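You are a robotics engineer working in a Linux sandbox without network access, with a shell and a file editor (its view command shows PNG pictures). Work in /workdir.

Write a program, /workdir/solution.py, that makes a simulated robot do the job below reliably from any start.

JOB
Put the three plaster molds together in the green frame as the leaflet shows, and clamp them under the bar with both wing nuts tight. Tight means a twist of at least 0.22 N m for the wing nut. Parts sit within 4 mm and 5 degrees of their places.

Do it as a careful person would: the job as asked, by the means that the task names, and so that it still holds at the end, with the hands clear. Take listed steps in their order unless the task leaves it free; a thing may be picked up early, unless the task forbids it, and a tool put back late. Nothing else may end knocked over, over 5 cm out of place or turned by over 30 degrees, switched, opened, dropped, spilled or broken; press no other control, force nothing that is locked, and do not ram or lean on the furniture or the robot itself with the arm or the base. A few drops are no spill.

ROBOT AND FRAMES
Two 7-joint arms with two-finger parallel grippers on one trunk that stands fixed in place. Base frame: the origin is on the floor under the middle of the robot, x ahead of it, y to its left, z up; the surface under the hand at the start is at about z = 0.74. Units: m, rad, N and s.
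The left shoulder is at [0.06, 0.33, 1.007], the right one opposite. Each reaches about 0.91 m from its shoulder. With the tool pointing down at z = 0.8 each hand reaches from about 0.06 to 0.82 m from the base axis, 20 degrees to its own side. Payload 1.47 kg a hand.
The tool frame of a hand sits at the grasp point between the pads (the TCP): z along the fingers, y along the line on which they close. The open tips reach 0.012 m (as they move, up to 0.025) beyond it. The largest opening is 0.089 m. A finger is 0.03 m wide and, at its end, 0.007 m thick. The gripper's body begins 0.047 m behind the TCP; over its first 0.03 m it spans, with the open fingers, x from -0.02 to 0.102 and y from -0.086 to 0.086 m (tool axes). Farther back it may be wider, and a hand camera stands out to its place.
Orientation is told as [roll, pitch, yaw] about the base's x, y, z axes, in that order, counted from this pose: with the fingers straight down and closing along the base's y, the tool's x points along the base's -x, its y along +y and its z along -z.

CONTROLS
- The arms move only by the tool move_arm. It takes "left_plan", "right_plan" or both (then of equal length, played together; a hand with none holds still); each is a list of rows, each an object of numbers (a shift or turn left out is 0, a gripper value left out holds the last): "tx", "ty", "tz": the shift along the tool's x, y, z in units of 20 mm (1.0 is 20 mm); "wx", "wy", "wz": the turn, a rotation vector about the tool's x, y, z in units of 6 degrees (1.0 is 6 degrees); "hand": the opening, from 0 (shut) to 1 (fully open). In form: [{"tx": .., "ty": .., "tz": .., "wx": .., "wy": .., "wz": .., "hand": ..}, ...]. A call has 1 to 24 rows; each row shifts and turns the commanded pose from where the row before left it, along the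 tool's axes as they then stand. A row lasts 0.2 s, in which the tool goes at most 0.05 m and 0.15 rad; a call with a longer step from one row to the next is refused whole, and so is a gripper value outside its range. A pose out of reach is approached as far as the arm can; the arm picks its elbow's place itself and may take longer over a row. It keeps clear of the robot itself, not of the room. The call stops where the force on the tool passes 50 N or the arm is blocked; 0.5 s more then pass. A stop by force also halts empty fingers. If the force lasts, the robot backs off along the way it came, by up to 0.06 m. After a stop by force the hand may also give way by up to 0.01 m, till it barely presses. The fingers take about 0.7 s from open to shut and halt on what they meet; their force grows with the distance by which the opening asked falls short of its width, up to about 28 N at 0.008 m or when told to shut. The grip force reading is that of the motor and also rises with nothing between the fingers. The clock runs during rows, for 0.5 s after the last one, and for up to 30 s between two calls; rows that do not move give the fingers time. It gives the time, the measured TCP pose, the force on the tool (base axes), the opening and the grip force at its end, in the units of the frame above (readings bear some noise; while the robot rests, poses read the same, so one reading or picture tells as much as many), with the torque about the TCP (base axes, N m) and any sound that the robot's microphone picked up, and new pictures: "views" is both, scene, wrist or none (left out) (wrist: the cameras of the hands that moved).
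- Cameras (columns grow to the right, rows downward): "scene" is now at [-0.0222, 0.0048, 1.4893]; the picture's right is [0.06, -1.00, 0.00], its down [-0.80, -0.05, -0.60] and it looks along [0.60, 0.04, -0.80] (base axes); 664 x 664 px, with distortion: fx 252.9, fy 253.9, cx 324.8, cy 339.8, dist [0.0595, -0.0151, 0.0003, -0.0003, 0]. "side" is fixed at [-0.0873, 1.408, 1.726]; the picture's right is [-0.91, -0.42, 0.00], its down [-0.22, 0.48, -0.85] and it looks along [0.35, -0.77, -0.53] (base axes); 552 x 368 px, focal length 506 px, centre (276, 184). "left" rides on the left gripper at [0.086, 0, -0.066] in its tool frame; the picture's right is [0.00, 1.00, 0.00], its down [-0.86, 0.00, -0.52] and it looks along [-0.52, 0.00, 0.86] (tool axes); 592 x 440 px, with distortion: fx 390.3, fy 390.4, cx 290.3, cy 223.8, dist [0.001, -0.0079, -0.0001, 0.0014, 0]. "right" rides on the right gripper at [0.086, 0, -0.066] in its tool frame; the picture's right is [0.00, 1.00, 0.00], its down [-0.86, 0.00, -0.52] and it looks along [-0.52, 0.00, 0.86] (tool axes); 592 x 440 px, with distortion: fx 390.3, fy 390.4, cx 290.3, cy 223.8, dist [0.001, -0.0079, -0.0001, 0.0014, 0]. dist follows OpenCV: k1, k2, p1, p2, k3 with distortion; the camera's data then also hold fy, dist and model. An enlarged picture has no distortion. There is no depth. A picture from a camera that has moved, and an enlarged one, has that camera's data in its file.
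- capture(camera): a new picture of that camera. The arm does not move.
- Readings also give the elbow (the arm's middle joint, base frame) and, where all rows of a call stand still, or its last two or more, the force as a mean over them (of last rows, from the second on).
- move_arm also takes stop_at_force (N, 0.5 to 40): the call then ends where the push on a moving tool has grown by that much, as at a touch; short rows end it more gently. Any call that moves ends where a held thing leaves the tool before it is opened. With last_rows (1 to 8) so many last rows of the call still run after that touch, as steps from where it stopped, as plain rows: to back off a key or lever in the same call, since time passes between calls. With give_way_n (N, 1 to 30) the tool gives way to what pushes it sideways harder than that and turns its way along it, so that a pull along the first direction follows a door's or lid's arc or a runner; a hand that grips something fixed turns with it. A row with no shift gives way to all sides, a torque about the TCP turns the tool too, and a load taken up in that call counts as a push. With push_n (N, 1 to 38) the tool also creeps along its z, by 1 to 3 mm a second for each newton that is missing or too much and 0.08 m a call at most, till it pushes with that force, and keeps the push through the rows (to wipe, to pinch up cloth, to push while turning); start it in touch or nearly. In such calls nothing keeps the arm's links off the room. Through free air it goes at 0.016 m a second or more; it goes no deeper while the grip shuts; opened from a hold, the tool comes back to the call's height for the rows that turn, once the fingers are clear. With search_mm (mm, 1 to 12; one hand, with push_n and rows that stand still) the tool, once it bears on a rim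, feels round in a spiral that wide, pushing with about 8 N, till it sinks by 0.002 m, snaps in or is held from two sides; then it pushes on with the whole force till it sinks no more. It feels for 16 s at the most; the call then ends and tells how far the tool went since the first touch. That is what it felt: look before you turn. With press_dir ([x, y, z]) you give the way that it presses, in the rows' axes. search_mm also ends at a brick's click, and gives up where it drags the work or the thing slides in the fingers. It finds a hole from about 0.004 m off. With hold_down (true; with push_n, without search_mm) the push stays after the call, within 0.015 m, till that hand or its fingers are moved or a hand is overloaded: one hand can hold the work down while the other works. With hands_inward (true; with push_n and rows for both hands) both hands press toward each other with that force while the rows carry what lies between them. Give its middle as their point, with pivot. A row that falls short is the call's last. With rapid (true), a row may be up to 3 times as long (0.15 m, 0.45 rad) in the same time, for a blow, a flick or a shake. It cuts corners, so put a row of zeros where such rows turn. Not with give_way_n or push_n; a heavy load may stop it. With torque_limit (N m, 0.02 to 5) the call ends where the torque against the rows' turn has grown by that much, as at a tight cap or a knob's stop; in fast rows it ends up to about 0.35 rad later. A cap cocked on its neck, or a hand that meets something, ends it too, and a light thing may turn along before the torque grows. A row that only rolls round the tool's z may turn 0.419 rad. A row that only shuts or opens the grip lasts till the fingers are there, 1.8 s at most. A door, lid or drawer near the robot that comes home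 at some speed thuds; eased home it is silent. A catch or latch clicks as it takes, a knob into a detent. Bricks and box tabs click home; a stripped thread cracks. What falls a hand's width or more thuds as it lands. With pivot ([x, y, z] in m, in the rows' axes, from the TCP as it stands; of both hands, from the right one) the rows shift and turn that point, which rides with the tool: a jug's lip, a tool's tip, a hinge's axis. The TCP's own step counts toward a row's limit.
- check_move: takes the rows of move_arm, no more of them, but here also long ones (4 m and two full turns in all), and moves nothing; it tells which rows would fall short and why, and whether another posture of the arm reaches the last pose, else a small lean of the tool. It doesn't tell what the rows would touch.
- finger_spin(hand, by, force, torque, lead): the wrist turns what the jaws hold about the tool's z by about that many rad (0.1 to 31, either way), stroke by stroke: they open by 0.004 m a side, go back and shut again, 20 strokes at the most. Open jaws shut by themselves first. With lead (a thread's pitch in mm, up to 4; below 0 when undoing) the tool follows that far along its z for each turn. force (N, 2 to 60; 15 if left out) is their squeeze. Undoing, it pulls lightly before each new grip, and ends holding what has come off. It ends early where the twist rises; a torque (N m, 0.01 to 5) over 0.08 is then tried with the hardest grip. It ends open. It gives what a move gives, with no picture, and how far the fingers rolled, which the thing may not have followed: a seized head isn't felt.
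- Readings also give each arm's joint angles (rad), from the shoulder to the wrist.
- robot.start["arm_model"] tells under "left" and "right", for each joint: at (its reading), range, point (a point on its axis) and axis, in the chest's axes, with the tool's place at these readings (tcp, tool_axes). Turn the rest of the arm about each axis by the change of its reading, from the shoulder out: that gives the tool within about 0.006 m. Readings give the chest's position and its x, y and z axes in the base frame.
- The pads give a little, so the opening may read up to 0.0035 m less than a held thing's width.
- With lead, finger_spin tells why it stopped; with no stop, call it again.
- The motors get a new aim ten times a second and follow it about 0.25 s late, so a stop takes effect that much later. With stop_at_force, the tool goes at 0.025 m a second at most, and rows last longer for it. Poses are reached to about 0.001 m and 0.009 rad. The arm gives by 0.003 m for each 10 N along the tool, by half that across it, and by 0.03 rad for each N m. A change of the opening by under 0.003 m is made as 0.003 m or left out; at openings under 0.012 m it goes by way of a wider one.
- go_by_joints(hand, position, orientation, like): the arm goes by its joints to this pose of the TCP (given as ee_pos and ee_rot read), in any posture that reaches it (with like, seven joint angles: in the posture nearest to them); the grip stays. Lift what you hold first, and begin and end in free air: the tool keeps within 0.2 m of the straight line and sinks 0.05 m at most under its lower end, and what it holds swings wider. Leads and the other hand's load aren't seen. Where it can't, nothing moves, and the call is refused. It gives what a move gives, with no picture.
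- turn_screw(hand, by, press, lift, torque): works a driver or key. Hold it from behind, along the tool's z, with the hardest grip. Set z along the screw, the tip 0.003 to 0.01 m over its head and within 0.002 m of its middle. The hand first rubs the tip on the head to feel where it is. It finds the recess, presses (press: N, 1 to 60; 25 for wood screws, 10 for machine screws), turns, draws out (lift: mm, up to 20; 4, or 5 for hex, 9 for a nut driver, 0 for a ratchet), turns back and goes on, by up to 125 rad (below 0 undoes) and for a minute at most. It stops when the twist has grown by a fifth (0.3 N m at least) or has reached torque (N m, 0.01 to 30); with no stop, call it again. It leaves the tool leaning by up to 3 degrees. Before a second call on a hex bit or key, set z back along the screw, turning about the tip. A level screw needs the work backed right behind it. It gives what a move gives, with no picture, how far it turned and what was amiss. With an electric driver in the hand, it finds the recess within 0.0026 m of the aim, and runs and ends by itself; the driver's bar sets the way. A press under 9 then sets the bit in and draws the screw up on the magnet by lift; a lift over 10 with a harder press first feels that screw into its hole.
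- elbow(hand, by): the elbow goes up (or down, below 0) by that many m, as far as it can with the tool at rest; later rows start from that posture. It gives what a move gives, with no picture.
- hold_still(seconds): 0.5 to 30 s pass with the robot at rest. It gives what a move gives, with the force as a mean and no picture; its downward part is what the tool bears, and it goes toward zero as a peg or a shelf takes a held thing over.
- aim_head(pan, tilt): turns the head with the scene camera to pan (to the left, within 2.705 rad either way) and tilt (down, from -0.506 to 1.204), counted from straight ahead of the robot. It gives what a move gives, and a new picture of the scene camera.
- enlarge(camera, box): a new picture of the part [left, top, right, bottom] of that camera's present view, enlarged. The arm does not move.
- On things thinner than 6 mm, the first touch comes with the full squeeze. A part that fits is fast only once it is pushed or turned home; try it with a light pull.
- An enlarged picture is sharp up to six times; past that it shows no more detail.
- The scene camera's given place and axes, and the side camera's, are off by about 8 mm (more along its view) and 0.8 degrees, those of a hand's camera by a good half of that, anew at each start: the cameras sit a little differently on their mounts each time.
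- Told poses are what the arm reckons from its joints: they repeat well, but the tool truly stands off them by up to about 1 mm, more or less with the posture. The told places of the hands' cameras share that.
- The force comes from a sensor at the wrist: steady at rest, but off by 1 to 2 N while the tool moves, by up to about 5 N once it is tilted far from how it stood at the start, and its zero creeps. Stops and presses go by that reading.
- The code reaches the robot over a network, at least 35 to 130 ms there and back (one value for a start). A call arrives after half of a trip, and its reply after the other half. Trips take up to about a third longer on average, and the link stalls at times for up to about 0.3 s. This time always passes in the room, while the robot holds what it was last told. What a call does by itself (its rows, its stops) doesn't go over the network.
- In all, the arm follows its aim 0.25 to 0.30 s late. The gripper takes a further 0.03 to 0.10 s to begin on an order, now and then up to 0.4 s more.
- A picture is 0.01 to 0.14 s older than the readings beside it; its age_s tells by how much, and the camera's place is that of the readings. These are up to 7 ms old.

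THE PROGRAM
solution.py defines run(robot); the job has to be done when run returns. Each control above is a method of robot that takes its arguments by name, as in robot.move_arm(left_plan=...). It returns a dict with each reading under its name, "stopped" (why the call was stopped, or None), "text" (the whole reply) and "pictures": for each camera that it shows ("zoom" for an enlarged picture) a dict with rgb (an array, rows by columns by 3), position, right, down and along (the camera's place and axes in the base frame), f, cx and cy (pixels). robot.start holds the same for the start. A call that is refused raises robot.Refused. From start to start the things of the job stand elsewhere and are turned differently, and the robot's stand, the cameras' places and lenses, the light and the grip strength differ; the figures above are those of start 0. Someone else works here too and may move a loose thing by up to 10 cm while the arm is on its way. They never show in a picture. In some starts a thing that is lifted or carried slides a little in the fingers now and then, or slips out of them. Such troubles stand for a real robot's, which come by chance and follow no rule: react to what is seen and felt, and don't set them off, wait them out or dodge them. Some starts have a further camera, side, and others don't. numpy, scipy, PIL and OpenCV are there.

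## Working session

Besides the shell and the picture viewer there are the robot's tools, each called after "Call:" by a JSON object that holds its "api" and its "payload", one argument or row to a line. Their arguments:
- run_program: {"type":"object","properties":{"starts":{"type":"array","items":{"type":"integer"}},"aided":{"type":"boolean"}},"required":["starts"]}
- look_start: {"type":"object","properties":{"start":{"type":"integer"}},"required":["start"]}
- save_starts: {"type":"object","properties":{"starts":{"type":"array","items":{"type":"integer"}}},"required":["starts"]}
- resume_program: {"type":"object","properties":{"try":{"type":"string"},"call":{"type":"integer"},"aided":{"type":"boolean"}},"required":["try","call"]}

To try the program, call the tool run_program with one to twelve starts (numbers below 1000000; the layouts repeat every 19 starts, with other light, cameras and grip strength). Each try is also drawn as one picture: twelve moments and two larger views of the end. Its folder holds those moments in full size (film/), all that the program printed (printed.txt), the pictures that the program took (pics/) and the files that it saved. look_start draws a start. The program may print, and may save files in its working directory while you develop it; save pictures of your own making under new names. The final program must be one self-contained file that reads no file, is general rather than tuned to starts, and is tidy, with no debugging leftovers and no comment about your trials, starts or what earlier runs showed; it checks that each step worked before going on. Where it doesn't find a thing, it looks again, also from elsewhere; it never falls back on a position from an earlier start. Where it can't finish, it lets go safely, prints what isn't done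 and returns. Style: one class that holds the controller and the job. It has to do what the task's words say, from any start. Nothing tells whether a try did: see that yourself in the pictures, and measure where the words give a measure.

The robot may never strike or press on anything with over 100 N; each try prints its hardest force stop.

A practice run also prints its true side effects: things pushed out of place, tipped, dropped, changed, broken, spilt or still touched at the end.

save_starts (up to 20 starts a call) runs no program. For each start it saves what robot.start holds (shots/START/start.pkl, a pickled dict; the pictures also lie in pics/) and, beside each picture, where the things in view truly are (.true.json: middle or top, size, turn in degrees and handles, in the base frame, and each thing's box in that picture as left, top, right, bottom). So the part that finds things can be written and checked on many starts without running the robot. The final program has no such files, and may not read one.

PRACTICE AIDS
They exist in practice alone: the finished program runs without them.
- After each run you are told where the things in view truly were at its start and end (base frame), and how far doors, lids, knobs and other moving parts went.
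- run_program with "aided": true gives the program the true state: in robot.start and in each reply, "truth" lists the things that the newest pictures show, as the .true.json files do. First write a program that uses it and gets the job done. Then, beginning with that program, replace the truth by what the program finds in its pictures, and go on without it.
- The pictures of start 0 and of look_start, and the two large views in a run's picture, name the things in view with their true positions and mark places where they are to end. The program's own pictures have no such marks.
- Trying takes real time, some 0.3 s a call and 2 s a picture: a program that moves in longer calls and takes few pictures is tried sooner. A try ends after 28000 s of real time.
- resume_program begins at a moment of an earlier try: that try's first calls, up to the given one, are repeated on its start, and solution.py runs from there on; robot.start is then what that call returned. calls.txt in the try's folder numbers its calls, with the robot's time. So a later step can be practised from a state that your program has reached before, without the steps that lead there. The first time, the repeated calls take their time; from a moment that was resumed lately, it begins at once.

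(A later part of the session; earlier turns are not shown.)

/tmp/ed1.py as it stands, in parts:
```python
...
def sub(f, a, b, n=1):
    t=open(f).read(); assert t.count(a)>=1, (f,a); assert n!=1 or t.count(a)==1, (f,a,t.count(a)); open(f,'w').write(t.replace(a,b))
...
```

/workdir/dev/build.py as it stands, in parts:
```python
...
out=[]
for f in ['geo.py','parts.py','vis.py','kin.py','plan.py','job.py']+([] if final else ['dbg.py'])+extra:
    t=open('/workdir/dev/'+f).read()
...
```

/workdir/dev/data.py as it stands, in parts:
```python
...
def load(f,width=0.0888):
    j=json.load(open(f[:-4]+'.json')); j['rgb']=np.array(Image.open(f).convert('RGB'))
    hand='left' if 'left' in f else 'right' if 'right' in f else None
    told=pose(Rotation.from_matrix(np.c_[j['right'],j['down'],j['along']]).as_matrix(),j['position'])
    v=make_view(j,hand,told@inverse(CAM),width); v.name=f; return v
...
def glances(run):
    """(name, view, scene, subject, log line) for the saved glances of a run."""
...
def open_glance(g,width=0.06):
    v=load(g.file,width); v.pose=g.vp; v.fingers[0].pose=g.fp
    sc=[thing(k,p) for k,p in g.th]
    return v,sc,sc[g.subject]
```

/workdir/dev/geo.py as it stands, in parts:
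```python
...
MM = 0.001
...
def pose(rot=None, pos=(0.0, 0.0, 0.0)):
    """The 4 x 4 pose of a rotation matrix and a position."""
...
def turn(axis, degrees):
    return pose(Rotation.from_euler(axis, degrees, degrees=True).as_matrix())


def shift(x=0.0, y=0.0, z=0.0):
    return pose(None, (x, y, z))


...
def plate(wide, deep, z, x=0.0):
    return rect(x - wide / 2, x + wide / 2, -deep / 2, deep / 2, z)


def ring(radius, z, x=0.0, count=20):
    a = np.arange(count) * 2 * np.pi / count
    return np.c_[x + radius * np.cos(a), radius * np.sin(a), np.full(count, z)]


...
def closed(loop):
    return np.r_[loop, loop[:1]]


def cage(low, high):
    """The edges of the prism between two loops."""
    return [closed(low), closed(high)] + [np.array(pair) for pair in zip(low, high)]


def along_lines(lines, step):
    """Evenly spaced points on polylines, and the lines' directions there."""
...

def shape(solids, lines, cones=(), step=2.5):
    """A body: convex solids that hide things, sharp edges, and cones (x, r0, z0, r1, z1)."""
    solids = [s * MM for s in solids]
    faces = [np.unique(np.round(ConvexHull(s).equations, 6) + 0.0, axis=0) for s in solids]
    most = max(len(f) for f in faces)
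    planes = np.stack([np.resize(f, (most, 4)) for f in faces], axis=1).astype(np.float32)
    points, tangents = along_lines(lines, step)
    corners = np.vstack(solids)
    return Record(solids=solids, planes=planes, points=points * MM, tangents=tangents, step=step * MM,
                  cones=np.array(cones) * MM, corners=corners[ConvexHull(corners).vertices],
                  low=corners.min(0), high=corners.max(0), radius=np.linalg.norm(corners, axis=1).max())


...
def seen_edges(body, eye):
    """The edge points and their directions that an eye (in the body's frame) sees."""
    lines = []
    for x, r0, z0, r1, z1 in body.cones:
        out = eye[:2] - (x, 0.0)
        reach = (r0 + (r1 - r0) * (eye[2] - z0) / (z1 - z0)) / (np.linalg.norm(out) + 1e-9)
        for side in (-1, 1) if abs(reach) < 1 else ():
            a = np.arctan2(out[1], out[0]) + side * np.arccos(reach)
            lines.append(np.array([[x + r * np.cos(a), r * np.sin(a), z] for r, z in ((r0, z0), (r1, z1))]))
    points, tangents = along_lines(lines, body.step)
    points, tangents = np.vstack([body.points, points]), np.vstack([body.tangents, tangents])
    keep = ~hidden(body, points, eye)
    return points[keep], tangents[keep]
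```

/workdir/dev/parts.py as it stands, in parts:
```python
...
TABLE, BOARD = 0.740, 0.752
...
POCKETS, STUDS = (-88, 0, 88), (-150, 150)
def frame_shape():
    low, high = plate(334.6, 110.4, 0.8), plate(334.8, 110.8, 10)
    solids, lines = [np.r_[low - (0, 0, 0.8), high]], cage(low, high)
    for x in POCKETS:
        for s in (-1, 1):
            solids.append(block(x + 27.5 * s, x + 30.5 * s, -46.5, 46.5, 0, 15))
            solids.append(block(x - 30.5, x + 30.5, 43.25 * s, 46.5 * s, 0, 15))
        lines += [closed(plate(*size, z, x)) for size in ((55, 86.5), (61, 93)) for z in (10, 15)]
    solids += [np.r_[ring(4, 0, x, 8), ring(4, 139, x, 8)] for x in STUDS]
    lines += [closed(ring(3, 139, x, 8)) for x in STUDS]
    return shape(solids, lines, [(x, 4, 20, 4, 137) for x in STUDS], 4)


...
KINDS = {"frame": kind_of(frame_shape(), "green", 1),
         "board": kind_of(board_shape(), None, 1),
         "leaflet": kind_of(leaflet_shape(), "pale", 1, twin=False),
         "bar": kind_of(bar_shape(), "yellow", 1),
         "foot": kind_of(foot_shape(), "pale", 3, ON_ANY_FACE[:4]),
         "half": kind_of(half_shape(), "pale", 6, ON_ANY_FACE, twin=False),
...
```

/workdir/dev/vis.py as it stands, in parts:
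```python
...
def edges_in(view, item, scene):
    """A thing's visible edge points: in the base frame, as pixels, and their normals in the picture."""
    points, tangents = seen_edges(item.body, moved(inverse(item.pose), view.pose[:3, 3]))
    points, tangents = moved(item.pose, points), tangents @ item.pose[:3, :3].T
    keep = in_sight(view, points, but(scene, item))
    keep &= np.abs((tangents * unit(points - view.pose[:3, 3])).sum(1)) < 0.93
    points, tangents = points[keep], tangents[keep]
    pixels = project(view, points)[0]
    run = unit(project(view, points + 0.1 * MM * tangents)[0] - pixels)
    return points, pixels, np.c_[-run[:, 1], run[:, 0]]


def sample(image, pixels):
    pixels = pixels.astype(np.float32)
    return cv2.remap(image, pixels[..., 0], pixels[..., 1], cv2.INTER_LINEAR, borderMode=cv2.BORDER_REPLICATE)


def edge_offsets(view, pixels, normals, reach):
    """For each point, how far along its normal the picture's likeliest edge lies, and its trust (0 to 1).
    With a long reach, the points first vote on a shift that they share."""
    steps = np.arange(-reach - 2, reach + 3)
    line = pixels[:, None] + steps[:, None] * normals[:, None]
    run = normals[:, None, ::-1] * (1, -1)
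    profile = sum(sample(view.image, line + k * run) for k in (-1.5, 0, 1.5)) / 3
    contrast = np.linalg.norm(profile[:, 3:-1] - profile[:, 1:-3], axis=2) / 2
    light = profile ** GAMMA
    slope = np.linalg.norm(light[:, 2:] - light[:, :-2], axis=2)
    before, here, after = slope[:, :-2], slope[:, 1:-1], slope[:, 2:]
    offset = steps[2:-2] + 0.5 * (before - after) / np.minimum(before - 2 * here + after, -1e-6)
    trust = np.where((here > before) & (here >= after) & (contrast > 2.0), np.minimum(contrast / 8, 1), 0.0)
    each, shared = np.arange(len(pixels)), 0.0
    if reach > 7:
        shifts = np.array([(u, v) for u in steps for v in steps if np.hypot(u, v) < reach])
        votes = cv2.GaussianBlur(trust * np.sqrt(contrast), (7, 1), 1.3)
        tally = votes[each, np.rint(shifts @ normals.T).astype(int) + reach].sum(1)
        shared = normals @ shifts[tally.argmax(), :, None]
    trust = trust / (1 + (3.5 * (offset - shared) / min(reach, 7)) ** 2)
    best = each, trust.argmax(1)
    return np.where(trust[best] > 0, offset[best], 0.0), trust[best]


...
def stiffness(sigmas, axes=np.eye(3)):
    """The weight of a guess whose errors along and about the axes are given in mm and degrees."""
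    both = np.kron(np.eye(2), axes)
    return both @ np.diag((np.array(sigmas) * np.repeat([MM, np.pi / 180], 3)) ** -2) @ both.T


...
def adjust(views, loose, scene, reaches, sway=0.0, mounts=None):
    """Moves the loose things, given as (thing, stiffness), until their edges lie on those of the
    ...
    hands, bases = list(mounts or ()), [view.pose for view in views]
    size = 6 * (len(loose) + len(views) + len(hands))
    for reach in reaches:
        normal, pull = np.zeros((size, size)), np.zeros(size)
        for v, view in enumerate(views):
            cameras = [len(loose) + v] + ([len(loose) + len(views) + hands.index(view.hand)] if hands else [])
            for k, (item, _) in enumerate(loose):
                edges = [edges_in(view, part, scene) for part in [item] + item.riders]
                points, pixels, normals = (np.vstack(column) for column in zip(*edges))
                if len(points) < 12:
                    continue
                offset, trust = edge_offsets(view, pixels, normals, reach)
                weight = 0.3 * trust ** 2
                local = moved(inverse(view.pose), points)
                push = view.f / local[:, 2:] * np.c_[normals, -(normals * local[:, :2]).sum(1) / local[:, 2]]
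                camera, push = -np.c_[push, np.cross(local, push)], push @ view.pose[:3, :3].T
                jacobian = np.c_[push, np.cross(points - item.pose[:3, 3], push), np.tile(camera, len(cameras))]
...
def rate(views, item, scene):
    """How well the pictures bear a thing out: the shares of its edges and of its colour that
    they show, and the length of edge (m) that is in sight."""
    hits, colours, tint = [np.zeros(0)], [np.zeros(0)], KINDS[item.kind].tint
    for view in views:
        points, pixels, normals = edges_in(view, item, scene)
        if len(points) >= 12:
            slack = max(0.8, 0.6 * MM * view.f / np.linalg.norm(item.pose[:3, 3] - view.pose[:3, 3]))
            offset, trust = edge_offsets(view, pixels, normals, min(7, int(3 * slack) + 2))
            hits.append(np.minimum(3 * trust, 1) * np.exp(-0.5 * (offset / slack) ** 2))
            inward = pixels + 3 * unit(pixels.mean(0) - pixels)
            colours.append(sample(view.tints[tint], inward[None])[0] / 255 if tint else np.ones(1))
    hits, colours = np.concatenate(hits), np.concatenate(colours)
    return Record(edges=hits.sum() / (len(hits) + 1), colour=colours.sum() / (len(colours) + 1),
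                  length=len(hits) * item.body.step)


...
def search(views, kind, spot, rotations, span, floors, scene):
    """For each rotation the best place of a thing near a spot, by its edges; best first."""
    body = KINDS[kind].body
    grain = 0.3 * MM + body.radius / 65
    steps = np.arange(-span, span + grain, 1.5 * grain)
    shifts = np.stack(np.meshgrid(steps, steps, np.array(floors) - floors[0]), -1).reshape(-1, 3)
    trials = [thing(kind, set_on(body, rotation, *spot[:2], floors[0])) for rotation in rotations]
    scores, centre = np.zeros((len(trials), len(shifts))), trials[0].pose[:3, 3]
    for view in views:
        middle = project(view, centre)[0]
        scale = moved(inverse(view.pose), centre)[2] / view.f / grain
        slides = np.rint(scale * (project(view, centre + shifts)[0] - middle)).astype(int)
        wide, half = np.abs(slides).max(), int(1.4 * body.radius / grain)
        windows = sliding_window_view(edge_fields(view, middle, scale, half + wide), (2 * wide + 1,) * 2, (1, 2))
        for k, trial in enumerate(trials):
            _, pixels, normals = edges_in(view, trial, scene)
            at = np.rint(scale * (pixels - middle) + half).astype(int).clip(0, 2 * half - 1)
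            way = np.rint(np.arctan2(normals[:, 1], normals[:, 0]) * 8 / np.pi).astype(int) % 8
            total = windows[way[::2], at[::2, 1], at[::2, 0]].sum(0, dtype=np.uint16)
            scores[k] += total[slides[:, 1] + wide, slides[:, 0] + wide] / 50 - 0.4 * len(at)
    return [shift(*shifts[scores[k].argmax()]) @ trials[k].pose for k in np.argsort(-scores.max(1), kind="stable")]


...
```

View /tmp/m2.png

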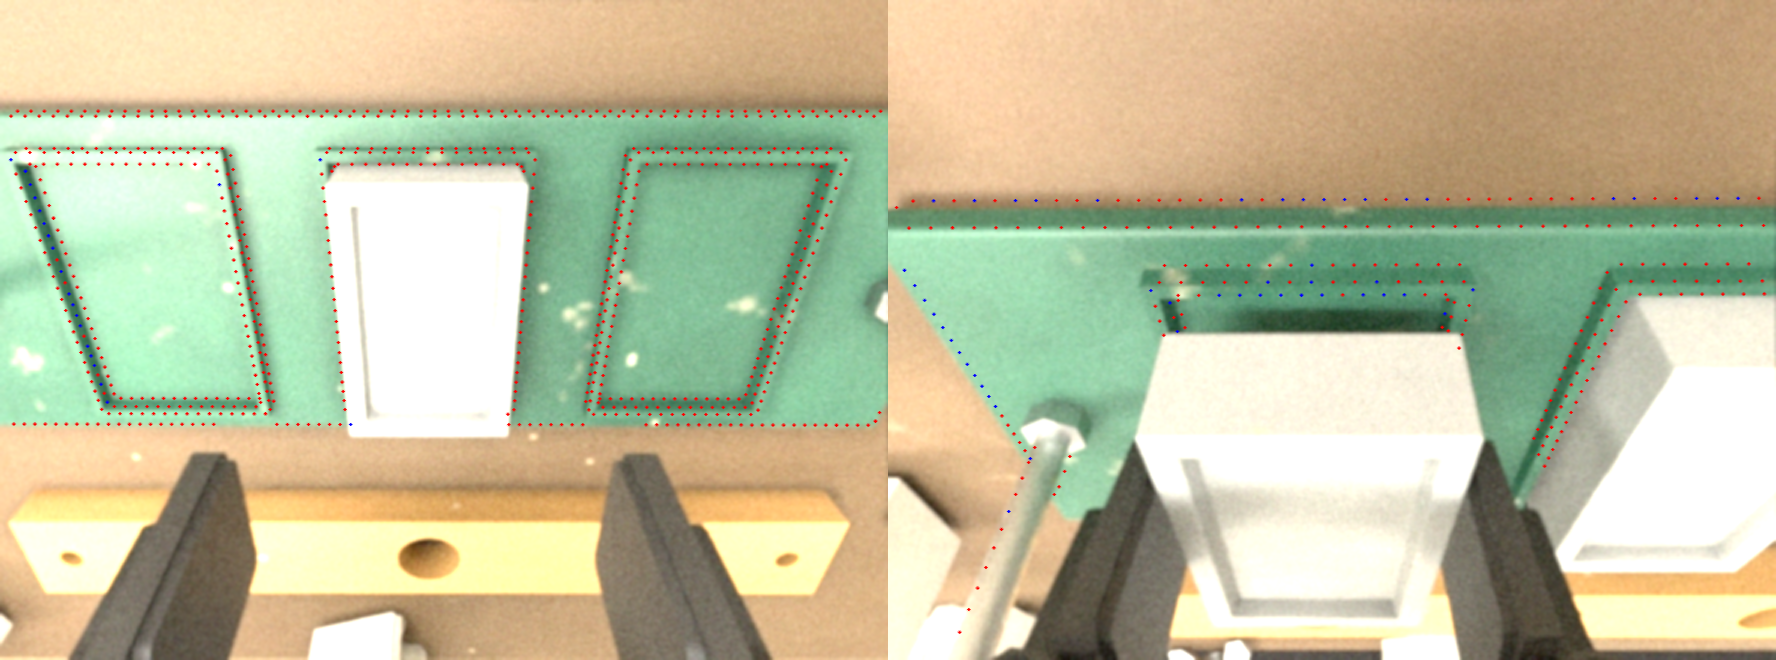

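```bash
cd /workdir/dev; mkdir -p bak3; cp geo.py parts.py vis.py kin.py plan.py job.py bak3/; cat /tmp/ed1.py; grep -n "edges_in\|seen_edges\|edge_offsets" geo.py parts.py vis.py job.py plan.py dbg.py data.py | cut -c1-150
cat > /tmp/p1.py <<'EOF'
exec(open('/tmp/ed1.py').read())
sub('geo.py','''def shape(solids, lines, cones=(), step=2.5):
    """A body: convex solids that hide things, sharp edges, and cones (x, r0, z0, r1, z1)."""''',
'''def shape(solids, lines, cones=(), step=2.5, shaded=()):
    """A body: convex solids that hide things, sharp edges, cones (x, r0, z0, r1, z1), and shaded edges,
    which from above are darker to their right."""''')
sub('geo.py','''    points, tangents = along_lines(lines, step)
    corners = np.vstack(solids)
    return Record(solids=solids, planes=planes, points=points * MM, tangents=tangents, step=step * MM,
                  cones=np.array(cones) * MM, corners=corners[ConvexHull(corners).vertices],
''','''    points, tangents = along_lines([*shaded, *lines], step)
    corners = np.vstack(solids)
    return Record(solids=solids, planes=planes, points=points * MM, tangents=tangents, step=step * MM,
                  shaded=len(along_lines(shaded, step)[0]), cones=np.array(cones) * MM,
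                  corners=corners[ConvexHull(corners).vertices],
''')
sub('geo.py','''"""The edge points and their directions that an eye (in the body's frame) sees."""''','''"""The edge points that an eye (in the body's frame) sees, their directions, and which are shaded."""''')
sub('geo.py','''    return points[keep], tangents[keep]''','''    return points[keep], tangents[keep], np.flatnonzero(keep) < body.shaded''')
sub('parts.py','''    solids, lines = [np.r_[low - (0, 0, 0.8), high]], cage(low, high)''','''    solids, rims = [np.r_[low - (0, 0, 0.8), high]], []''')
sub('parts.py','''        lines += [closed(plate(*size, z, x)) for size in ((55, 86.5), (61, 93)) for z in (10, 15)]''',
'''        rims += [closed(plate(55, 86.5, 10, x)), closed(plate(55, 86.5, 15, x))[::-1],
                 closed(plate(61, 93, 15, x)), closed(plate(61, 93, 10, x))[::-1]]''')
sub('parts.py','''    lines += [closed(ring(3, 139, x, 8)) for x in STUDS]
    return shape(solids, lines, [(x, 4, 20, 4, 137) for x in STUDS], 4)''','''    lines = cage(low, high) + [closed(ring(3, 139, x, 8)) for x in STUDS]
    return shape(solids, lines, [(x, 4, 20, 4, 137) for x in STUDS], 4, rims)''')
sub('vis.py','''    """A thing's visible edge points: in the base frame, as pixels, and their normals in the picture."""
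    points, tangents = seen_edges(''','''    """A thing's visible edge points: in the base frame, as pixels, their normals in the picture, and
    which are shaded."""
    points, tangents, shaded = seen_edges(''')
sub('vis.py','''    return points, pixels, np.c_[-run[:, 1], run[:, 0]]''','''    return points, pixels, np.c_[-run[:, 1], run[:, 0]], shaded[keep]''')
sub('vis.py','''def edge_offsets(view, pixels, normals, reach):''','''def edge_offsets(view, pixels, normals, shaded, reach):''')
sub('vis.py','''    each, shared = np.arange(len(pixels)), 0.0
''','''    trust[shaded[:, None] & (profile[:, 3:-1, 1] > profile[:, 1:-3, 1])] = 0.0
    each, shared = np.arange(len(pixels)), 0.0
''')
sub('vis.py','''points, pixels, normals = (np.vstack(column) for column in zip(*edges))''','''points, pixels, normals, shaded = (np.concatenate(column) for column in zip(*edges))''')
sub('vis.py','''edge_offsets(view, pixels, normals, reach)
''','''edge_offsets(view, pixels, normals, shaded, reach)
''')
sub('vis.py','''        points, pixels, normals = edges_in(view, item, scene)''','''        points, pixels, normals, shaded = edges_in(view, item, scene)''')
sub('vis.py','''edge_offsets(view, pixels, normals, min(7''','''edge_offsets(view, pixels, normals, shaded, min(7''')
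sub('vis.py','''            _, pixels, normals = edges_in(view, trial, scene)''','''            _, pixels, normals, _ = edges_in(view, trial, scene)''')
EOF
python /tmp/p1.py
cat > /tmp/a6.py <<'EOF'
# frame alone, from a grid of starts, in the glances of the feet step
from data import *
FB=KINDS['frame'].body; N=FB.shaded
def optima(v,sc,base):
    fr=sc[0]; out=[]
    for x,y in ((0,0),(2.5,0),(-2.5,0),(0,2.5),(0,-2.5),(2,2),(2,-2),(-2,2),(-2,-2)):
        fr.pose=base@shift(x*MM,y*MM)
        adjust([v],[(fr,stiffness([3,3,0.01,0.001,0.001,0.3]))],sc,(7,5,4,3))
        out.append((rate([v],fr,sc).edges,(fr.pose[:2,3]-base[:2,3])*1000))
    out.sort(key=lambda o:-o[0])
    sec=[o for o in out if np.linalg.norm(o[1]-out[0][1])>1.2]
    return out[0][1],out[0][0],out[0][0]-(sec[0][0] if sec else 0)
runs=sorted(glob.glob('/workdir/runs/029*')+glob.glob('/workdir/runs/03[0127]*'))[int(sys.argv[1])::2]
for run in runs:
    L=open(run+'/log.txt').read(); m=re.search(r'    frame \[(.*?), (.*?), ',L)
    base=shift(*np.round(np.array([float(x) for x in m.groups()])/10)/100,BOARD)@turn('z',-90)
    G=glances(run); R={0:[],N:[]}
    for n,g in G.items():
        k,p=g.th[g.subject]
        if k!='foot' or abs(p[0,3]-base[0,3])>0.01 or abs(p[1,3]-base[1,3])>0.1: continue
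        v,sc,it=open_glance(g,0.052 if 'held' in g.line else 0.068)
        for s in R:
            FB.shaded=s; R[s].append(optima(v,sc,base))
        if len(R[0])>=7: break
    line=run[14:]
    for s in R:
        e=np.array([r[0] for r in R[s]]); d=np.linalg.norm(e-np.median(e,0),axis=1)
        line+=' | med %s max %.1f share %.2f margin %.2f/%.2f'%(np.median(e,0).round(1),d.max(),np.median([r[1] for r in R[s]]),np.median([r[2] for r in R[s]]),min(r[2] for r in R[s]))
    print(line,flush=True)
EOF
(./py /tmp/a6.py 0 > /tmp/o0.txt 2>&1 & ./py /tmp/a6.py 1 > /tmp/o1.txt 2>&1; wait); sort /tmp/o0.txt /tmp/o1.txt
```

```text
import re
def sub(f, a, b, n=1):
    t=open(f).read(); assert t.count(a)>=1, (f,a); assert n!=1 or t.count(a)==1, (f,a,t.count(a)); open(f,'w').write(t.replace(a,b))
def cut(f, a, b, new):
    """replace from the start of a up to (not including) b"""
    t=open(f).read(); i=t.index(a); j=t.index(b,i+1) if b else len(t); open(f,'w').write(t[:i]+new+t[j:])
geo.py:152:def seen_edges(body, eye):
vis.py:84:def edges_in(view, item, scene):
vis.py:86:    points, tangents = seen_edges(item.body, moved(inverse(item.pose), view.pose[:3, 3]))
vis.py:101:def edge_offsets(view, pixels, normals, reach):
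vis.py:151:                edges = [edges_in(view, part, scene) for part in [item] + item.riders]
vis.py:155:                offset, trust = edge_offsets(view, pixels, normals, reach)
vis.py:185:        points, pixels, normals = edges_in(view, item, scene)
vis.py:188:            offset, trust = edge_offsets(view, pixels, normals, min(7, int(3 * slack) + 2))
vis.py:309:            _, pixels, normals = edges_in(view, trial, scene)
dbg.py:12:        for u in edges_in(view, t, scene)[1]:
data.py:29:        for u in (edges_in(v,t,things)[1]+0.5)*sc-0.5:
data.py:43:        for q in edges_in(v,t,things)[1]@A[:,:2].T+A[:,2]:
029_start50 | med [-0.8 -0.2] max 1.6 share 0.69 margin 0.10/0.03 | med [-1.5 -0.2] max 0.9 share 0.66 margin 0.18/0.11
029_start51 | med [-2.2 -0.2] max 2.6 share 0.66 margin 0.04/0.00 | med [-1.4 -0.5] max 0.7 share 0.64 margin 0.20/0.08
029_start52 | med [1.1 1.2] max 1.2 share 0.68 margin 0.11/0.05 | med [1.1 0.9] max 1.0 share 0.61 margin 0.15/0.03
029_start53 | med [0.4 0. ] max 0.6 share 0.71 margin 0.11/0.06 | med [0.5 0. ] max 0.7 share 0.69 margin 0.18/0.13
029_start54 | med [-0.2  1.7] max 0.5 share 0.77 margin 0.12/0.01 | med [-0.2  1.5] max 0.7 share 0.74 margin 0.18/0.11
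029_start55 | med [-0.4 -0.1] max 1.3 share 0.74 margin 0.13/0.01 | med [-0.4 -0.1] max 1.1 share 0.71 margin 0.22/0.08
029_start56 | med [-0.8 -0.5] max 1.0 share 0.76 margin 0.10/0.03 | med [-0.8 -0.8] max 0.5 share 0.73 margin 0.19/0.07
029_start86 | med [0.3 0.6] max 0.4 share 0.72 margin 0.12/0.02 | med [0.5 0.8] max 0.4 share 0.68 margin 0.18/0.07
030_start69 | med [ 0.2 -0.8] max 1.2 share 0.73 margin 0.15/0.03 | med [ 0.2 -0.8] max 1.0 share 0.69 margin 0.24/0.13
030_start70 | med [-0.8  0.5] max 0.7 share 0.71 margin 0.11/0.01 | med [-0.8  0.5] max 0.5 share 0.68 margin 0.18/0.08
030_start72 | med [ 0.6 -0.4] max 0.7 share 0.74 margin 0.11/0.00 | med [ 0.8 -0.4] max 0.9 share 0.70 margin 0.20/0.11
030_start74 | med [-1.2  0.1] max 3.0 share 0.73 margin 0.12/0.04 | med [-1.   0.1] max 0.3 share 0.73 margin 0.22/0.16
031_start57 | med [1.2 0.5] max 2.7 share 0.69 margin 0.08/0.01 | med [1.4 0.6] max 0.5 share 0.69 margin 0.16/0.10
031_start58 | med [-0.6 -0.3] max 0.6 share 0.75 margin 0.13/0.05 | med [-0.6 -0.3] max 0.7 share 0.71 margin 0.23/0.15
031_start59 | med [-1.3  1.5] max 1.0 share 0.78 margin 0.06/0.02 | med [-0.6  1.4] max 0.7 share 0.76 margin 0.11/0.02
031_start60 | med [-0.   0.3] max 0.6 share 0.73 margin 0.12/0.03 | med [0.  0.3] max 0.6 share 0.65 margin 0.16/0.11
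031_start61 | med [-0.2  0.3] max 0.4 share 0.76 margin 0.14/0.02 | med [-0.2  0.3] max 0.7 share 0.69 margin 0.19/0.10
031_start91 | med [-0.4  0.2] max 1.5 share 0.68 margin 0.10/0.03 | med [-0.4  0.3] max 1.6 share 0.65 margin 0.19/0.06
032_start62 | med [1.6 0.5] max 2.6 share 0.73 margin 0.14/0.01 | med [1.7 0.7] max 0.9 share 0.65 margin 0.16/0.12
032_start63 | med [ 1.1 -0.6] max 2.2 share 0.73 margin 0.13/0.01 | med [ 1.2 -0.2] max 0.6 share 0.65 margin 0.18/0.06
032_start64 | med [-0.6  0.6] max 0.4 share 0.77 margin 0.15/0.02 | med [-0.6  0.6] max 0.4 share 0.75 margin 0.27/0.13
032_start65 | med [-1.9  1.2] max 0.6 share 0.69 margin 0.08/0.02 | med [-1.4  1.2] max 0.7 share 0.66 margin 0.21/0.14
032_start66 | med [-1.9  0.6] max 1.0 share 0.68 margin 0.08/0.02 | med [-1.8  0.7] max 1.1 share 0.66 margin 0.19/0.08
032_start68 | med [ 0.5 -0.3] max 0.4 share 0.79 margin 0.12/0.05 | med [ 0.6 -0.3] max 0.4 share 0.70 margin 0.22/0.12
032_start71 | med [1.7 0.4] max 1.5 share 0.71 margin 0.09/0.01 | med [1.7 0.4] max 1.1 share 0.61 margin 0.16/0.05
032_start73 | med [-0.7  1.6] max 3.3 share 0.68 margin 0.07/0.01 | med [-0.6  1.5] max 0.6 share 0.70 margin 0.17/0.06
032_start75 | med [-0.4  1.4] max 2.2 share 0.67 margin 0.07/0.02 | med [-0.4  1.4] max 0.6 share 0.68 margin 0.19/0.12
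032_start76 | med [1.2 0. ] max 2.5 share 0.68 margin 0.05/0.02 | med [1.4 0.1] max 2.6 share 0.63 margin 0.12/0.02
032_start77 | med [1.7 0.4] max 0.8 share 0.75 margin 0.14/0.04 | med [1.7 0.5] max 0.7 share 0.70 margin 0.23/0.16
032_start78 | med [-0.6  0.4] max 0.3 share 0.75 margin 0.11/0.03 | med [-0.6  0.7] max 0.4 share 0.75 margin 0.21/0.10
037_start105 | med [ 0.3 -0. ] max 1.9 share 0.68 margin 0.17/0.00 | med [ 0.8 -0.1] max 0.8 share 0.61 margin 0.14/0.00
037_start109 | med [-1.9  0.1] max 2.2 share 0.60 margin 0.03/0.01 | med [-0.8  0.6] max 1.9 share 0.54 margin 0.08/0.02
```

```bash
cd /workdir/dev; cat > /tmp/a7.py <<'EOF'
from data import *
def scores(v,fr,sc):
    _,px,nr,sh=edges_in(v,fr,sc)
    slack=max(0.8,0.6*MM*v.f/np.linalg.norm(fr.pose[:3,3]-v.pose[:3,3]))
    off,tr=edge_offsets(v,px,nr,sh,min(7,int(3*slack)+2))
    a=sample(v.image,(px+(off[:,None]+1)*nr)[None])[0]; b=sample(v.image,(px+(off[:,None]-1)*nr)[None])[0]
    con=np.linalg.norm(a-b,axis=1)/2*(tr>0)
    g=np.exp(-0.5*(off/slack)**2); g2=np.exp(-0.5*(off/slack/1.6)**2)
    return [np.mean(np.minimum(3*tr,1)*g),np.mean(tr*g),np.mean(np.minimum(con,8)/8*g2),np.mean(np.sqrt(con)*g2)/3]
runs=sorted(glob.glob('/workdir/runs/029*')+glob.glob('/workdir/runs/03[0127]*'))[int(sys.argv[1])::2]
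OUT={}
for run in runs:
    L=open(run+'/log.txt').read(); m=re.search(r'    frame \[(.*?), (.*?), .*?yaw (\S+)',L)
    x,y,yaw=[float(x) for x in m.groups()]
    base=shift(x/1000,y/1000,BOARD)@turn('z',yaw)
    G=glances(run); R=[]
    for n,g in G.items():
        k,p=g.th[g.subject]
        if k!='foot' or abs(p[0,3]-base[0,3])>0.01 or abs(p[1,3]-base[1,3])>0.1: continue
        v,sc,it=open_glance(g,0.052 if 'held' in g.line else 0.068); fr=sc[0]; C=[]
        for x,y in ((0,0),(2.5,0),(-2.5,0),(0,2.5),(0,-2.5),(2,2),(2,-2),(-2,2),(-2,-2)):
            fr.pose=base@shift(x*MM,y*MM)
            adjust([v],[(fr,stiffness([3,3,0.01,0.001,0.001,0.3]))],sc,(7,5,4,3))
            C.append([*(fr.pose[:2,3]-base[:2,3])*1000,*scores(v,fr,sc)])
        for reaches in ((9,5,4,3),(12,9,7,5,4,3)):
            fr.pose=base
            adjust([v],[(fr,stiffness([2,2,0.01,0.001,0.001,0.3]))],sc,reaches)
            C.append([*(fr.pose[:2,3]-base[:2,3])*1000,*scores(v,fr,sc)])
        R.append(C)
        if len(R)>=8: break
    OUT[run]=np.array(R)
pickle.dump(OUT,open('/tmp/fr%s.pkl'%sys.argv[1],'wb'))
EOF
(./py /tmp/a7.py 0 & ./py /tmp/a7.py 1; wait); cat > /tmp/a8.py <<'EOF'
import pickle,numpy as np
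O={**pickle.load(open('/tmp/fr0.pkl','rb')),**pickle.load(open('/tmp/fr1.pkl','rb'))}
def pick(R,k,pen,idx):
    C=R[:,idx]; s=C[...,2+k]-pen*(C[...,:2]**2).sum(-1); return C[np.arange(len(C)),s.argmax(1),:2]
ref={r:np.median(np.vstack([pick(R,k,0.005,range(11)) for k in range(4)]),0) for r,R in O.items()}
print('survey error',np.round(np.sort([np.linalg.norm(x) for x in ref.values()])[-6:],1))
def rep(name,f):
    d=np.concatenate([np.linalg.norm(f(R)-ref[r],axis=1) for r,R in O.items()])
    print('%-28s n %d rms %.2f >1.2: %d >1.8: %d max %.1f'%(name,len(d),np.sqrt((d**2).mean()),(d>1.2).sum(),(d>1.8).sum(),d.max()))
rep('near only',lambda R:R[:,0,:2]); rep('vote9',lambda R:R[:,9,:2]); rep('vote12',lambda R:R[:,10,:2])
for k in range(4):
    for pen in (0,0.01,0.02):
        rep('score%d pen%.2f 5+vote'%(k,pen),lambda R:pick(R,k,pen,[0,1,2,3,4,9]))
R=O['/workdir/runs/037_start109']; print(pick(R,0,0.01,range(11)).round(1).tolist(), pick(R,3,0.01,range(11)).round(1).tolist(), R[:,9,:2].round(1).tolist(),sep='\n')
EOF
python /tmp/a8.py
```

```text
survey error [1.4 1.5 1.5 1.6 1.6 1.6]
near only                    n 235 rms 0.59 >1.2: 15 >1.8: 2 max 1.8
vote9                        n 235 rms 0.50 >1.2: 8 >1.8: 0 max 1.8
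vote12                       n 235 rms 0.51 >1.2: 10 >1.8: 0 max 1.7
score0 pen0.00 5+vote        n 235 rms 0.49 >1.2: 8 >1.8: 0 max 1.8
score0 pen0.01 5+vote        n 235 rms 0.48 >1.2: 6 >1.8: 0 max 1.6
score0 pen0.02 5+vote        n 235 rms 0.49 >1.2: 7 >1.8: 0 max 1.6
score1 pen0.00 5+vote        n 235 rms 0.50 >1.2: 8 >1.8: 0 max 1.8
score1 pen0.01 5+vote        n 235 rms 0.48 >1.2: 6 >1.8: 0 max 1.6
score1 pen0.02 5+vote        n 235 rms 0.49 >1.2: 7 >1.8: 0 max 1.6
score2 pen0.00 5+vote        n 235 rms 0.49 >1.2: 7 >1.8: 0 max 1.6
score2 pen0.01 5+vote        n 235 rms 0.48 >1.2: 6 >1.8: 0 max 1.6
score2 pen0.02 5+vote        n 235 rms 0.49 >1.2: 7 >1.8: 0 max 1.6
score3 pen0.00 5+vote        n 235 rms 0.49 >1.2: 8 >1.8: 0 max 1.6
score3 pen0.01 5+vote        n 235 rms 0.48 >1.2: 7 >1.8: 0 max 1.6
score3 pen0.02 5+vote        n 235 rms 0.47 >1.2: 6 >1.8: 0 max 1.6
[[-0.1, -0.2], [0.2, 0.6], [0.9, 0.5], [0.4, 0.3], [-0.7, 0.4], [-1.6, -0.6], [-1.8, -0.6], [-1.0, -0.4]]
[[-0.1, -0.2], [0.2, 0.6], [0.1, 0.4], [0.4, 0.3], [-0.7, 0.4], [-1.3, -0.6], [-1.8, -0.6], [-1.0, -0.4]]
[[-0.1, 1.2], [0.2, 0.7], [1.0, 0.5], [0.2, 0.2], [-0.7, 0.4], [-1.3, -0.6], [-1.8, -0.1], [-1.0, -0.4]]
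```

```bash
cd /workdir/dev; sed -n '/^def frame_share/,$p' vis.py | head -40; grep -n "^MOVE\|^LOOK\|^SURVEY\|forget\|found\|aside\|misfit\|width\|depths" /workdir/runs/037_start109/log.txt | cut -c1-150 | sed -n 14,92p
```

```text
def frame_share(views, frame, scene, least):
    """The share of the edges of the frame and its riders that the views bear out; 1 if they show less
    than the least length."""
    ratings = [rate(views, item, scene) for item in [frame] + frame.riders]
    length = sum(rating.length for rating in ratings)
    return sum(rating.edges * rating.length for rating in ratings) / length if length > least else 1.0


def follow_frame(views, frame, scene, least=0.5):
    """Fits the frame and its riders anew, far only if that is clearly better; gives their share."""
    if frame_share(views, frame, scene, least) < 1:
        adjust(views, [(frame, stiffness([1, 1, 0.01, 0.001, 0.001, 0.25]))], scene, (5, 4, 3))
    near, share = frame.pose, frame_share(views, frame, scene, least)
    best, needed = near, max(share + 0.08, 0.45)
    for x, y in ((0, 0), (2.5, 0), (-2.5, 0), (0, 2.5), (0, -2.5)) if share < 0.65 else ():
        set_pose(frame, near @ shift(x * MM, y * MM))
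        reaches = (7, 5, 4, 3) if x or y else (12, 9, 7, 5, 4, 3)
        adjust(views, [(frame, stiffness([3, 3, 0.01, 0.001, 0.001, 0.5]))], scene, reaches)
        far = frame_share(views, frame, scene, 0.0)
        if far > needed:
            best, needed = frame.pose, far
    set_pose(frame, best)
    LOG("  frame", round(share, 2), round(frame_share(views, frame, scene, least), 2), show(frame))  #DBG
    return frame_share(views, frame, scene, least)
126:LOOK FOR [0.561 0.138 0.773] ['nut'] t 274.7
137:  found nut [754.8, 79.3, 764.8] yaw 9.9 tilt 96.9 R0.58/0.86/0.26
138:MOVE foot [560.5, 50.5, 773.0] yaw 89.9 tilt 0.0 left final 0.8 w 0.052  lean 0 0 to [0.558 0.047 0.773] t 290.6
142:MOVE foot [583.8, 362.7, 763.0] yaw 99.7 tilt 0.0 left final 2.7 w 0.052  lean 0 0 to [0.558 0.135 0.773] t 326.2
145:  depths [-7.0, -7.0, -7.0]
146:  width 0.052 0.052 [ 0.3 -0.1 -0.5]
214:  aside [0.585 0.36  0.763]
221:LOOK FOR [0.558 0.135 0.773] ['nut'] t 418.2
233:  forget nut [752.1, 78.3, 768.3] yaw 9.9 tilt 97.1 R0.58/0.86/0.26
234:  found nut [764.7, 69.4, 757.2] yaw 10.2 tilt 97.3 R0.54/0.80/0.25
235:MOVE foot [560.7, 50.9, 773.0] yaw 89.9 tilt 0.0 left final 0.8 w 0.052  lean 0 0 to [0.559 0.046 0.773] t 433.4
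240:MOVE foot [583.3, 360.3, 765.8] yaw 1.6 tilt 3.2 left final 4.3 w 0.052  lean 3 0 to [0.559 0.137 0.773] t 470.5
243:  depths [-7.0, -7.0, -7.0]
244:  width 0.052 0.052 [ 0.4  0.4 -0.6]
292:  aside [0.585 0.36  0.763]
299:LOOK FOR [0.559 0.137 0.773] ['nut'] t 543.2
310:  forget nut [761.9, 68.6, 761.3] yaw 11.4 tilt 96.3 R0.54/0.80/0.25
311:  found nut [747.1, 88.5, 763.4] yaw -163.9 tilt 17.8 R0.61/0.99/0.25
312:  found nut [766.3, 150.9, 762.5] yaw 158.2 tilt 101.0 R0.49/0.57/0.24
313:MOVE foot [584.7, 366.1, 763.0] yaw 0.7 tilt 0.0 left final 4.2 w 0.052  lean 0 0 to [0.56  0.138 0.773] t 562.1
316:  depths [-7.0, -7.0, -7.0]
317:  width 0.052 0.052 [ 0.2  0.3 -0.7]
385:  aside [0.585 0.36  0.763]
392:LOOK FOR [0.56  0.138 0.773] [] t 672.0
403:  forget nut [741.1, 86.8, 764.8] yaw -164.0 tilt 17.1 R0.61/0.99/0.25
405:  forget nut [758.7, 153.2, 762.7] yaw 158.4 tilt 101.2 R0.49/0.57/0.24
406:  found nut [758.3, 80.6, 761.2] yaw 13.4 tilt 97.3 R0.56/0.81/0.24
407:SURVEY t 690.9
424:  forget nut [754.2, 74.0, 766.3] yaw 21.0 tilt 97.3 R0.56/0.81/0.24
425:MOVE foot [584.5, 363.6, 763.0] yaw 0.2 tilt 0.0 left final 4.4 w 0.052  lean 15 15 to [0.56  0.138 0.773] t 792.7
429:  depths [-7.4, -7.4, -7.4]
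430:  width 0.052 0.052 [ 0.3  0.4 -0.3]
456:  misfit [1.5 0.  0.3]
457:MOVE half [499.3, 291.9, 785.0] yaw -89.9 tilt 0.0 left final 0.8 w 0.052  lean 0 0 to [0.583 0.139 0.812] t 880.4
461:  depths [-29.0, -29.0, -29.0]
462:  width 0.052 0.052 [ 0.1 -0.1 -0.5]
472:  misfit [0.6 0.  0.2]
473:MOVE half [351.9, 79.4, 785.0] yaw 19.6 tilt 0.0 right final 0.8 w 0.052  lean 0 0 to [0.581 0.05  0.812] t 919.6
476:  depths [-29.0, -29.0, -29.0]
477:  width 0.052 0.052 [ 0.4 -0.1 -0.3]
487:  misfit [0.4 0.  0.1]
488:MOVE half [622.2, 266.9, 785.0] yaw 113.3 tilt 0.0 left final 1.7 w 0.052  lean 0 0 to [ 0.581 -0.039  0.812] t 965.7
492:  depths [-22.0, -29.0, -29.0]
493:  width 0.052 0.052 [0.3 0.5 0. ]
507:  aside [0.58  0.295 0.785]
518:LOOK FOR [ 0.581 -0.039  0.812] ['nut'] t 1030.4
530:MOVE half [499.2, -191.6, 785.0] yaw 90.0 tilt 0.0 left final 1.7 w 0.052  lean 0 0 to [ 0.581 -0.039  0.812] t 1054.3
535:  depths [-29.0, -29.0, -29.0]
536:  width 0.052 0.052 [-0.1  0.2  0.4]
541:  aside [ 0.415 -0.195  0.785]
550:LOOK FOR [ 0.415 -0.195  0.785] ['nut'] t 1137.3
561:  forget half [419.3, -195.4, 786.2] yaw 97.7 tilt 3.2 R0.64/0.96/2.56
562:  found half [366.6, -203.6, 773.0] yaw 100.3 tilt 90.0 R0.80/0.91/1.85
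563:  found nut [441.1, -173.7, 759.9] yaw -139.7 tilt 97.3 R0.70/0.90/0.78
564:LOOK FOR [ 0.581 -0.039  0.812] ['nut'] t 1164.4
576:  forget half [581.3, 54.1, 812.0] yaw -90.0 tilt 0.0 R0.73/0.89/3.58
579:  forget nut [440.3, -174.8, 759.9] yaw -139.4 tilt 97.3 R0.70/0.90/0.78
580:  found half [754.0, 49.4, 780.2] yaw 78.0 tilt 65.5 R0.50/0.59/0.81
581:SURVEY t 1193.0
592:  forget foot [560.2, 49.8, 773.0] yaw 90.2 tilt 0.0 R0.70/1.00/3.34
599:  forget half [760.1, 53.6, 780.6] yaw 80.0 tilt 63.5 R0.50/0.59/0.81
600:SURVEY t 1299.0
614:  found foot [727.3, 202.5, 789.2] yaw 109.6 tilt 115.4 R0.49/0.74/2.71
615:  found half [784.6, 269.5, 790.9] yaw 3.2 tilt 146.6 R0.49/0.98/1.50
616:MOVE foot [727.3, 202.5, 789.2] yaw 109.6 tilt 115.4 left park 7.4 w 0.052  lean 43 0 to [0.475 0.345 0.794] t 1400.6
620:LOOK FOR [0.727 0.203 0.789] ['nut'] t 1445.2
627:  forget foot [727.2, 201.3, 788.8] yaw 110.7 tilt 116.8 R0.49/0.74/2.71
629:  forget half [784.7, 267.5, 793.1] yaw 1.1 tilt 146.6 R0.49/0.98/1.50
630:  found foot [743.5, 247.5, 769.1] yaw -29.8 tilt 94.9 R0.49/0.62/1.66
631:MOVE foot [743.5, 247.5, 769.1] yaw -29.8 tilt 94.9 left park 10.4 w 0.022  lean 48 45 to [0.475 0.345 0.794] t 1463.5
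634:MOVE foot [743.7, 260.1, 766.0] yaw -1.8 tilt 90.0 left park 11.1 w 0.022  lean 45 45 to [0.475 0.345 0.794] t 1502.8
637:  depths [-27.8, -27.8, -27.8]
641:MOVE foot [753.9, 253.1, 766.0] yaw 1.4 tilt 90.0 left park 12.1 w 0.022  lean 45 45 to [0.475 0.345 0.794] t 1517.6
644:  depths [-10.0, -10.0, -10.0]
649:MOVE foot [770.2, 239.7, 777.2] yaw -151.5 tilt 84.2 left park 16.2 w 0.084  lean 10 15 to [0.475 0.345 0.778] t 1536.0
652:MOVE foot [786.6, 243.4, 772.6] yaw 179.8 tilt 90.0 left park 16.2 w 0.084  lean 15 15 to [0.475 0.345 0.778] t 1545.0
655:  depths [-28.2, -28.2, -28.2]
659:MOVE foot [801.6, 246.1, 776.6] yaw -7.4 tilt 90.0 left park 18.0 w 0.084  lean 15 15 to [0.475 0.345 0.778] t 1560.4
662:  depths [-24.5, -24.5, -24.5]
```

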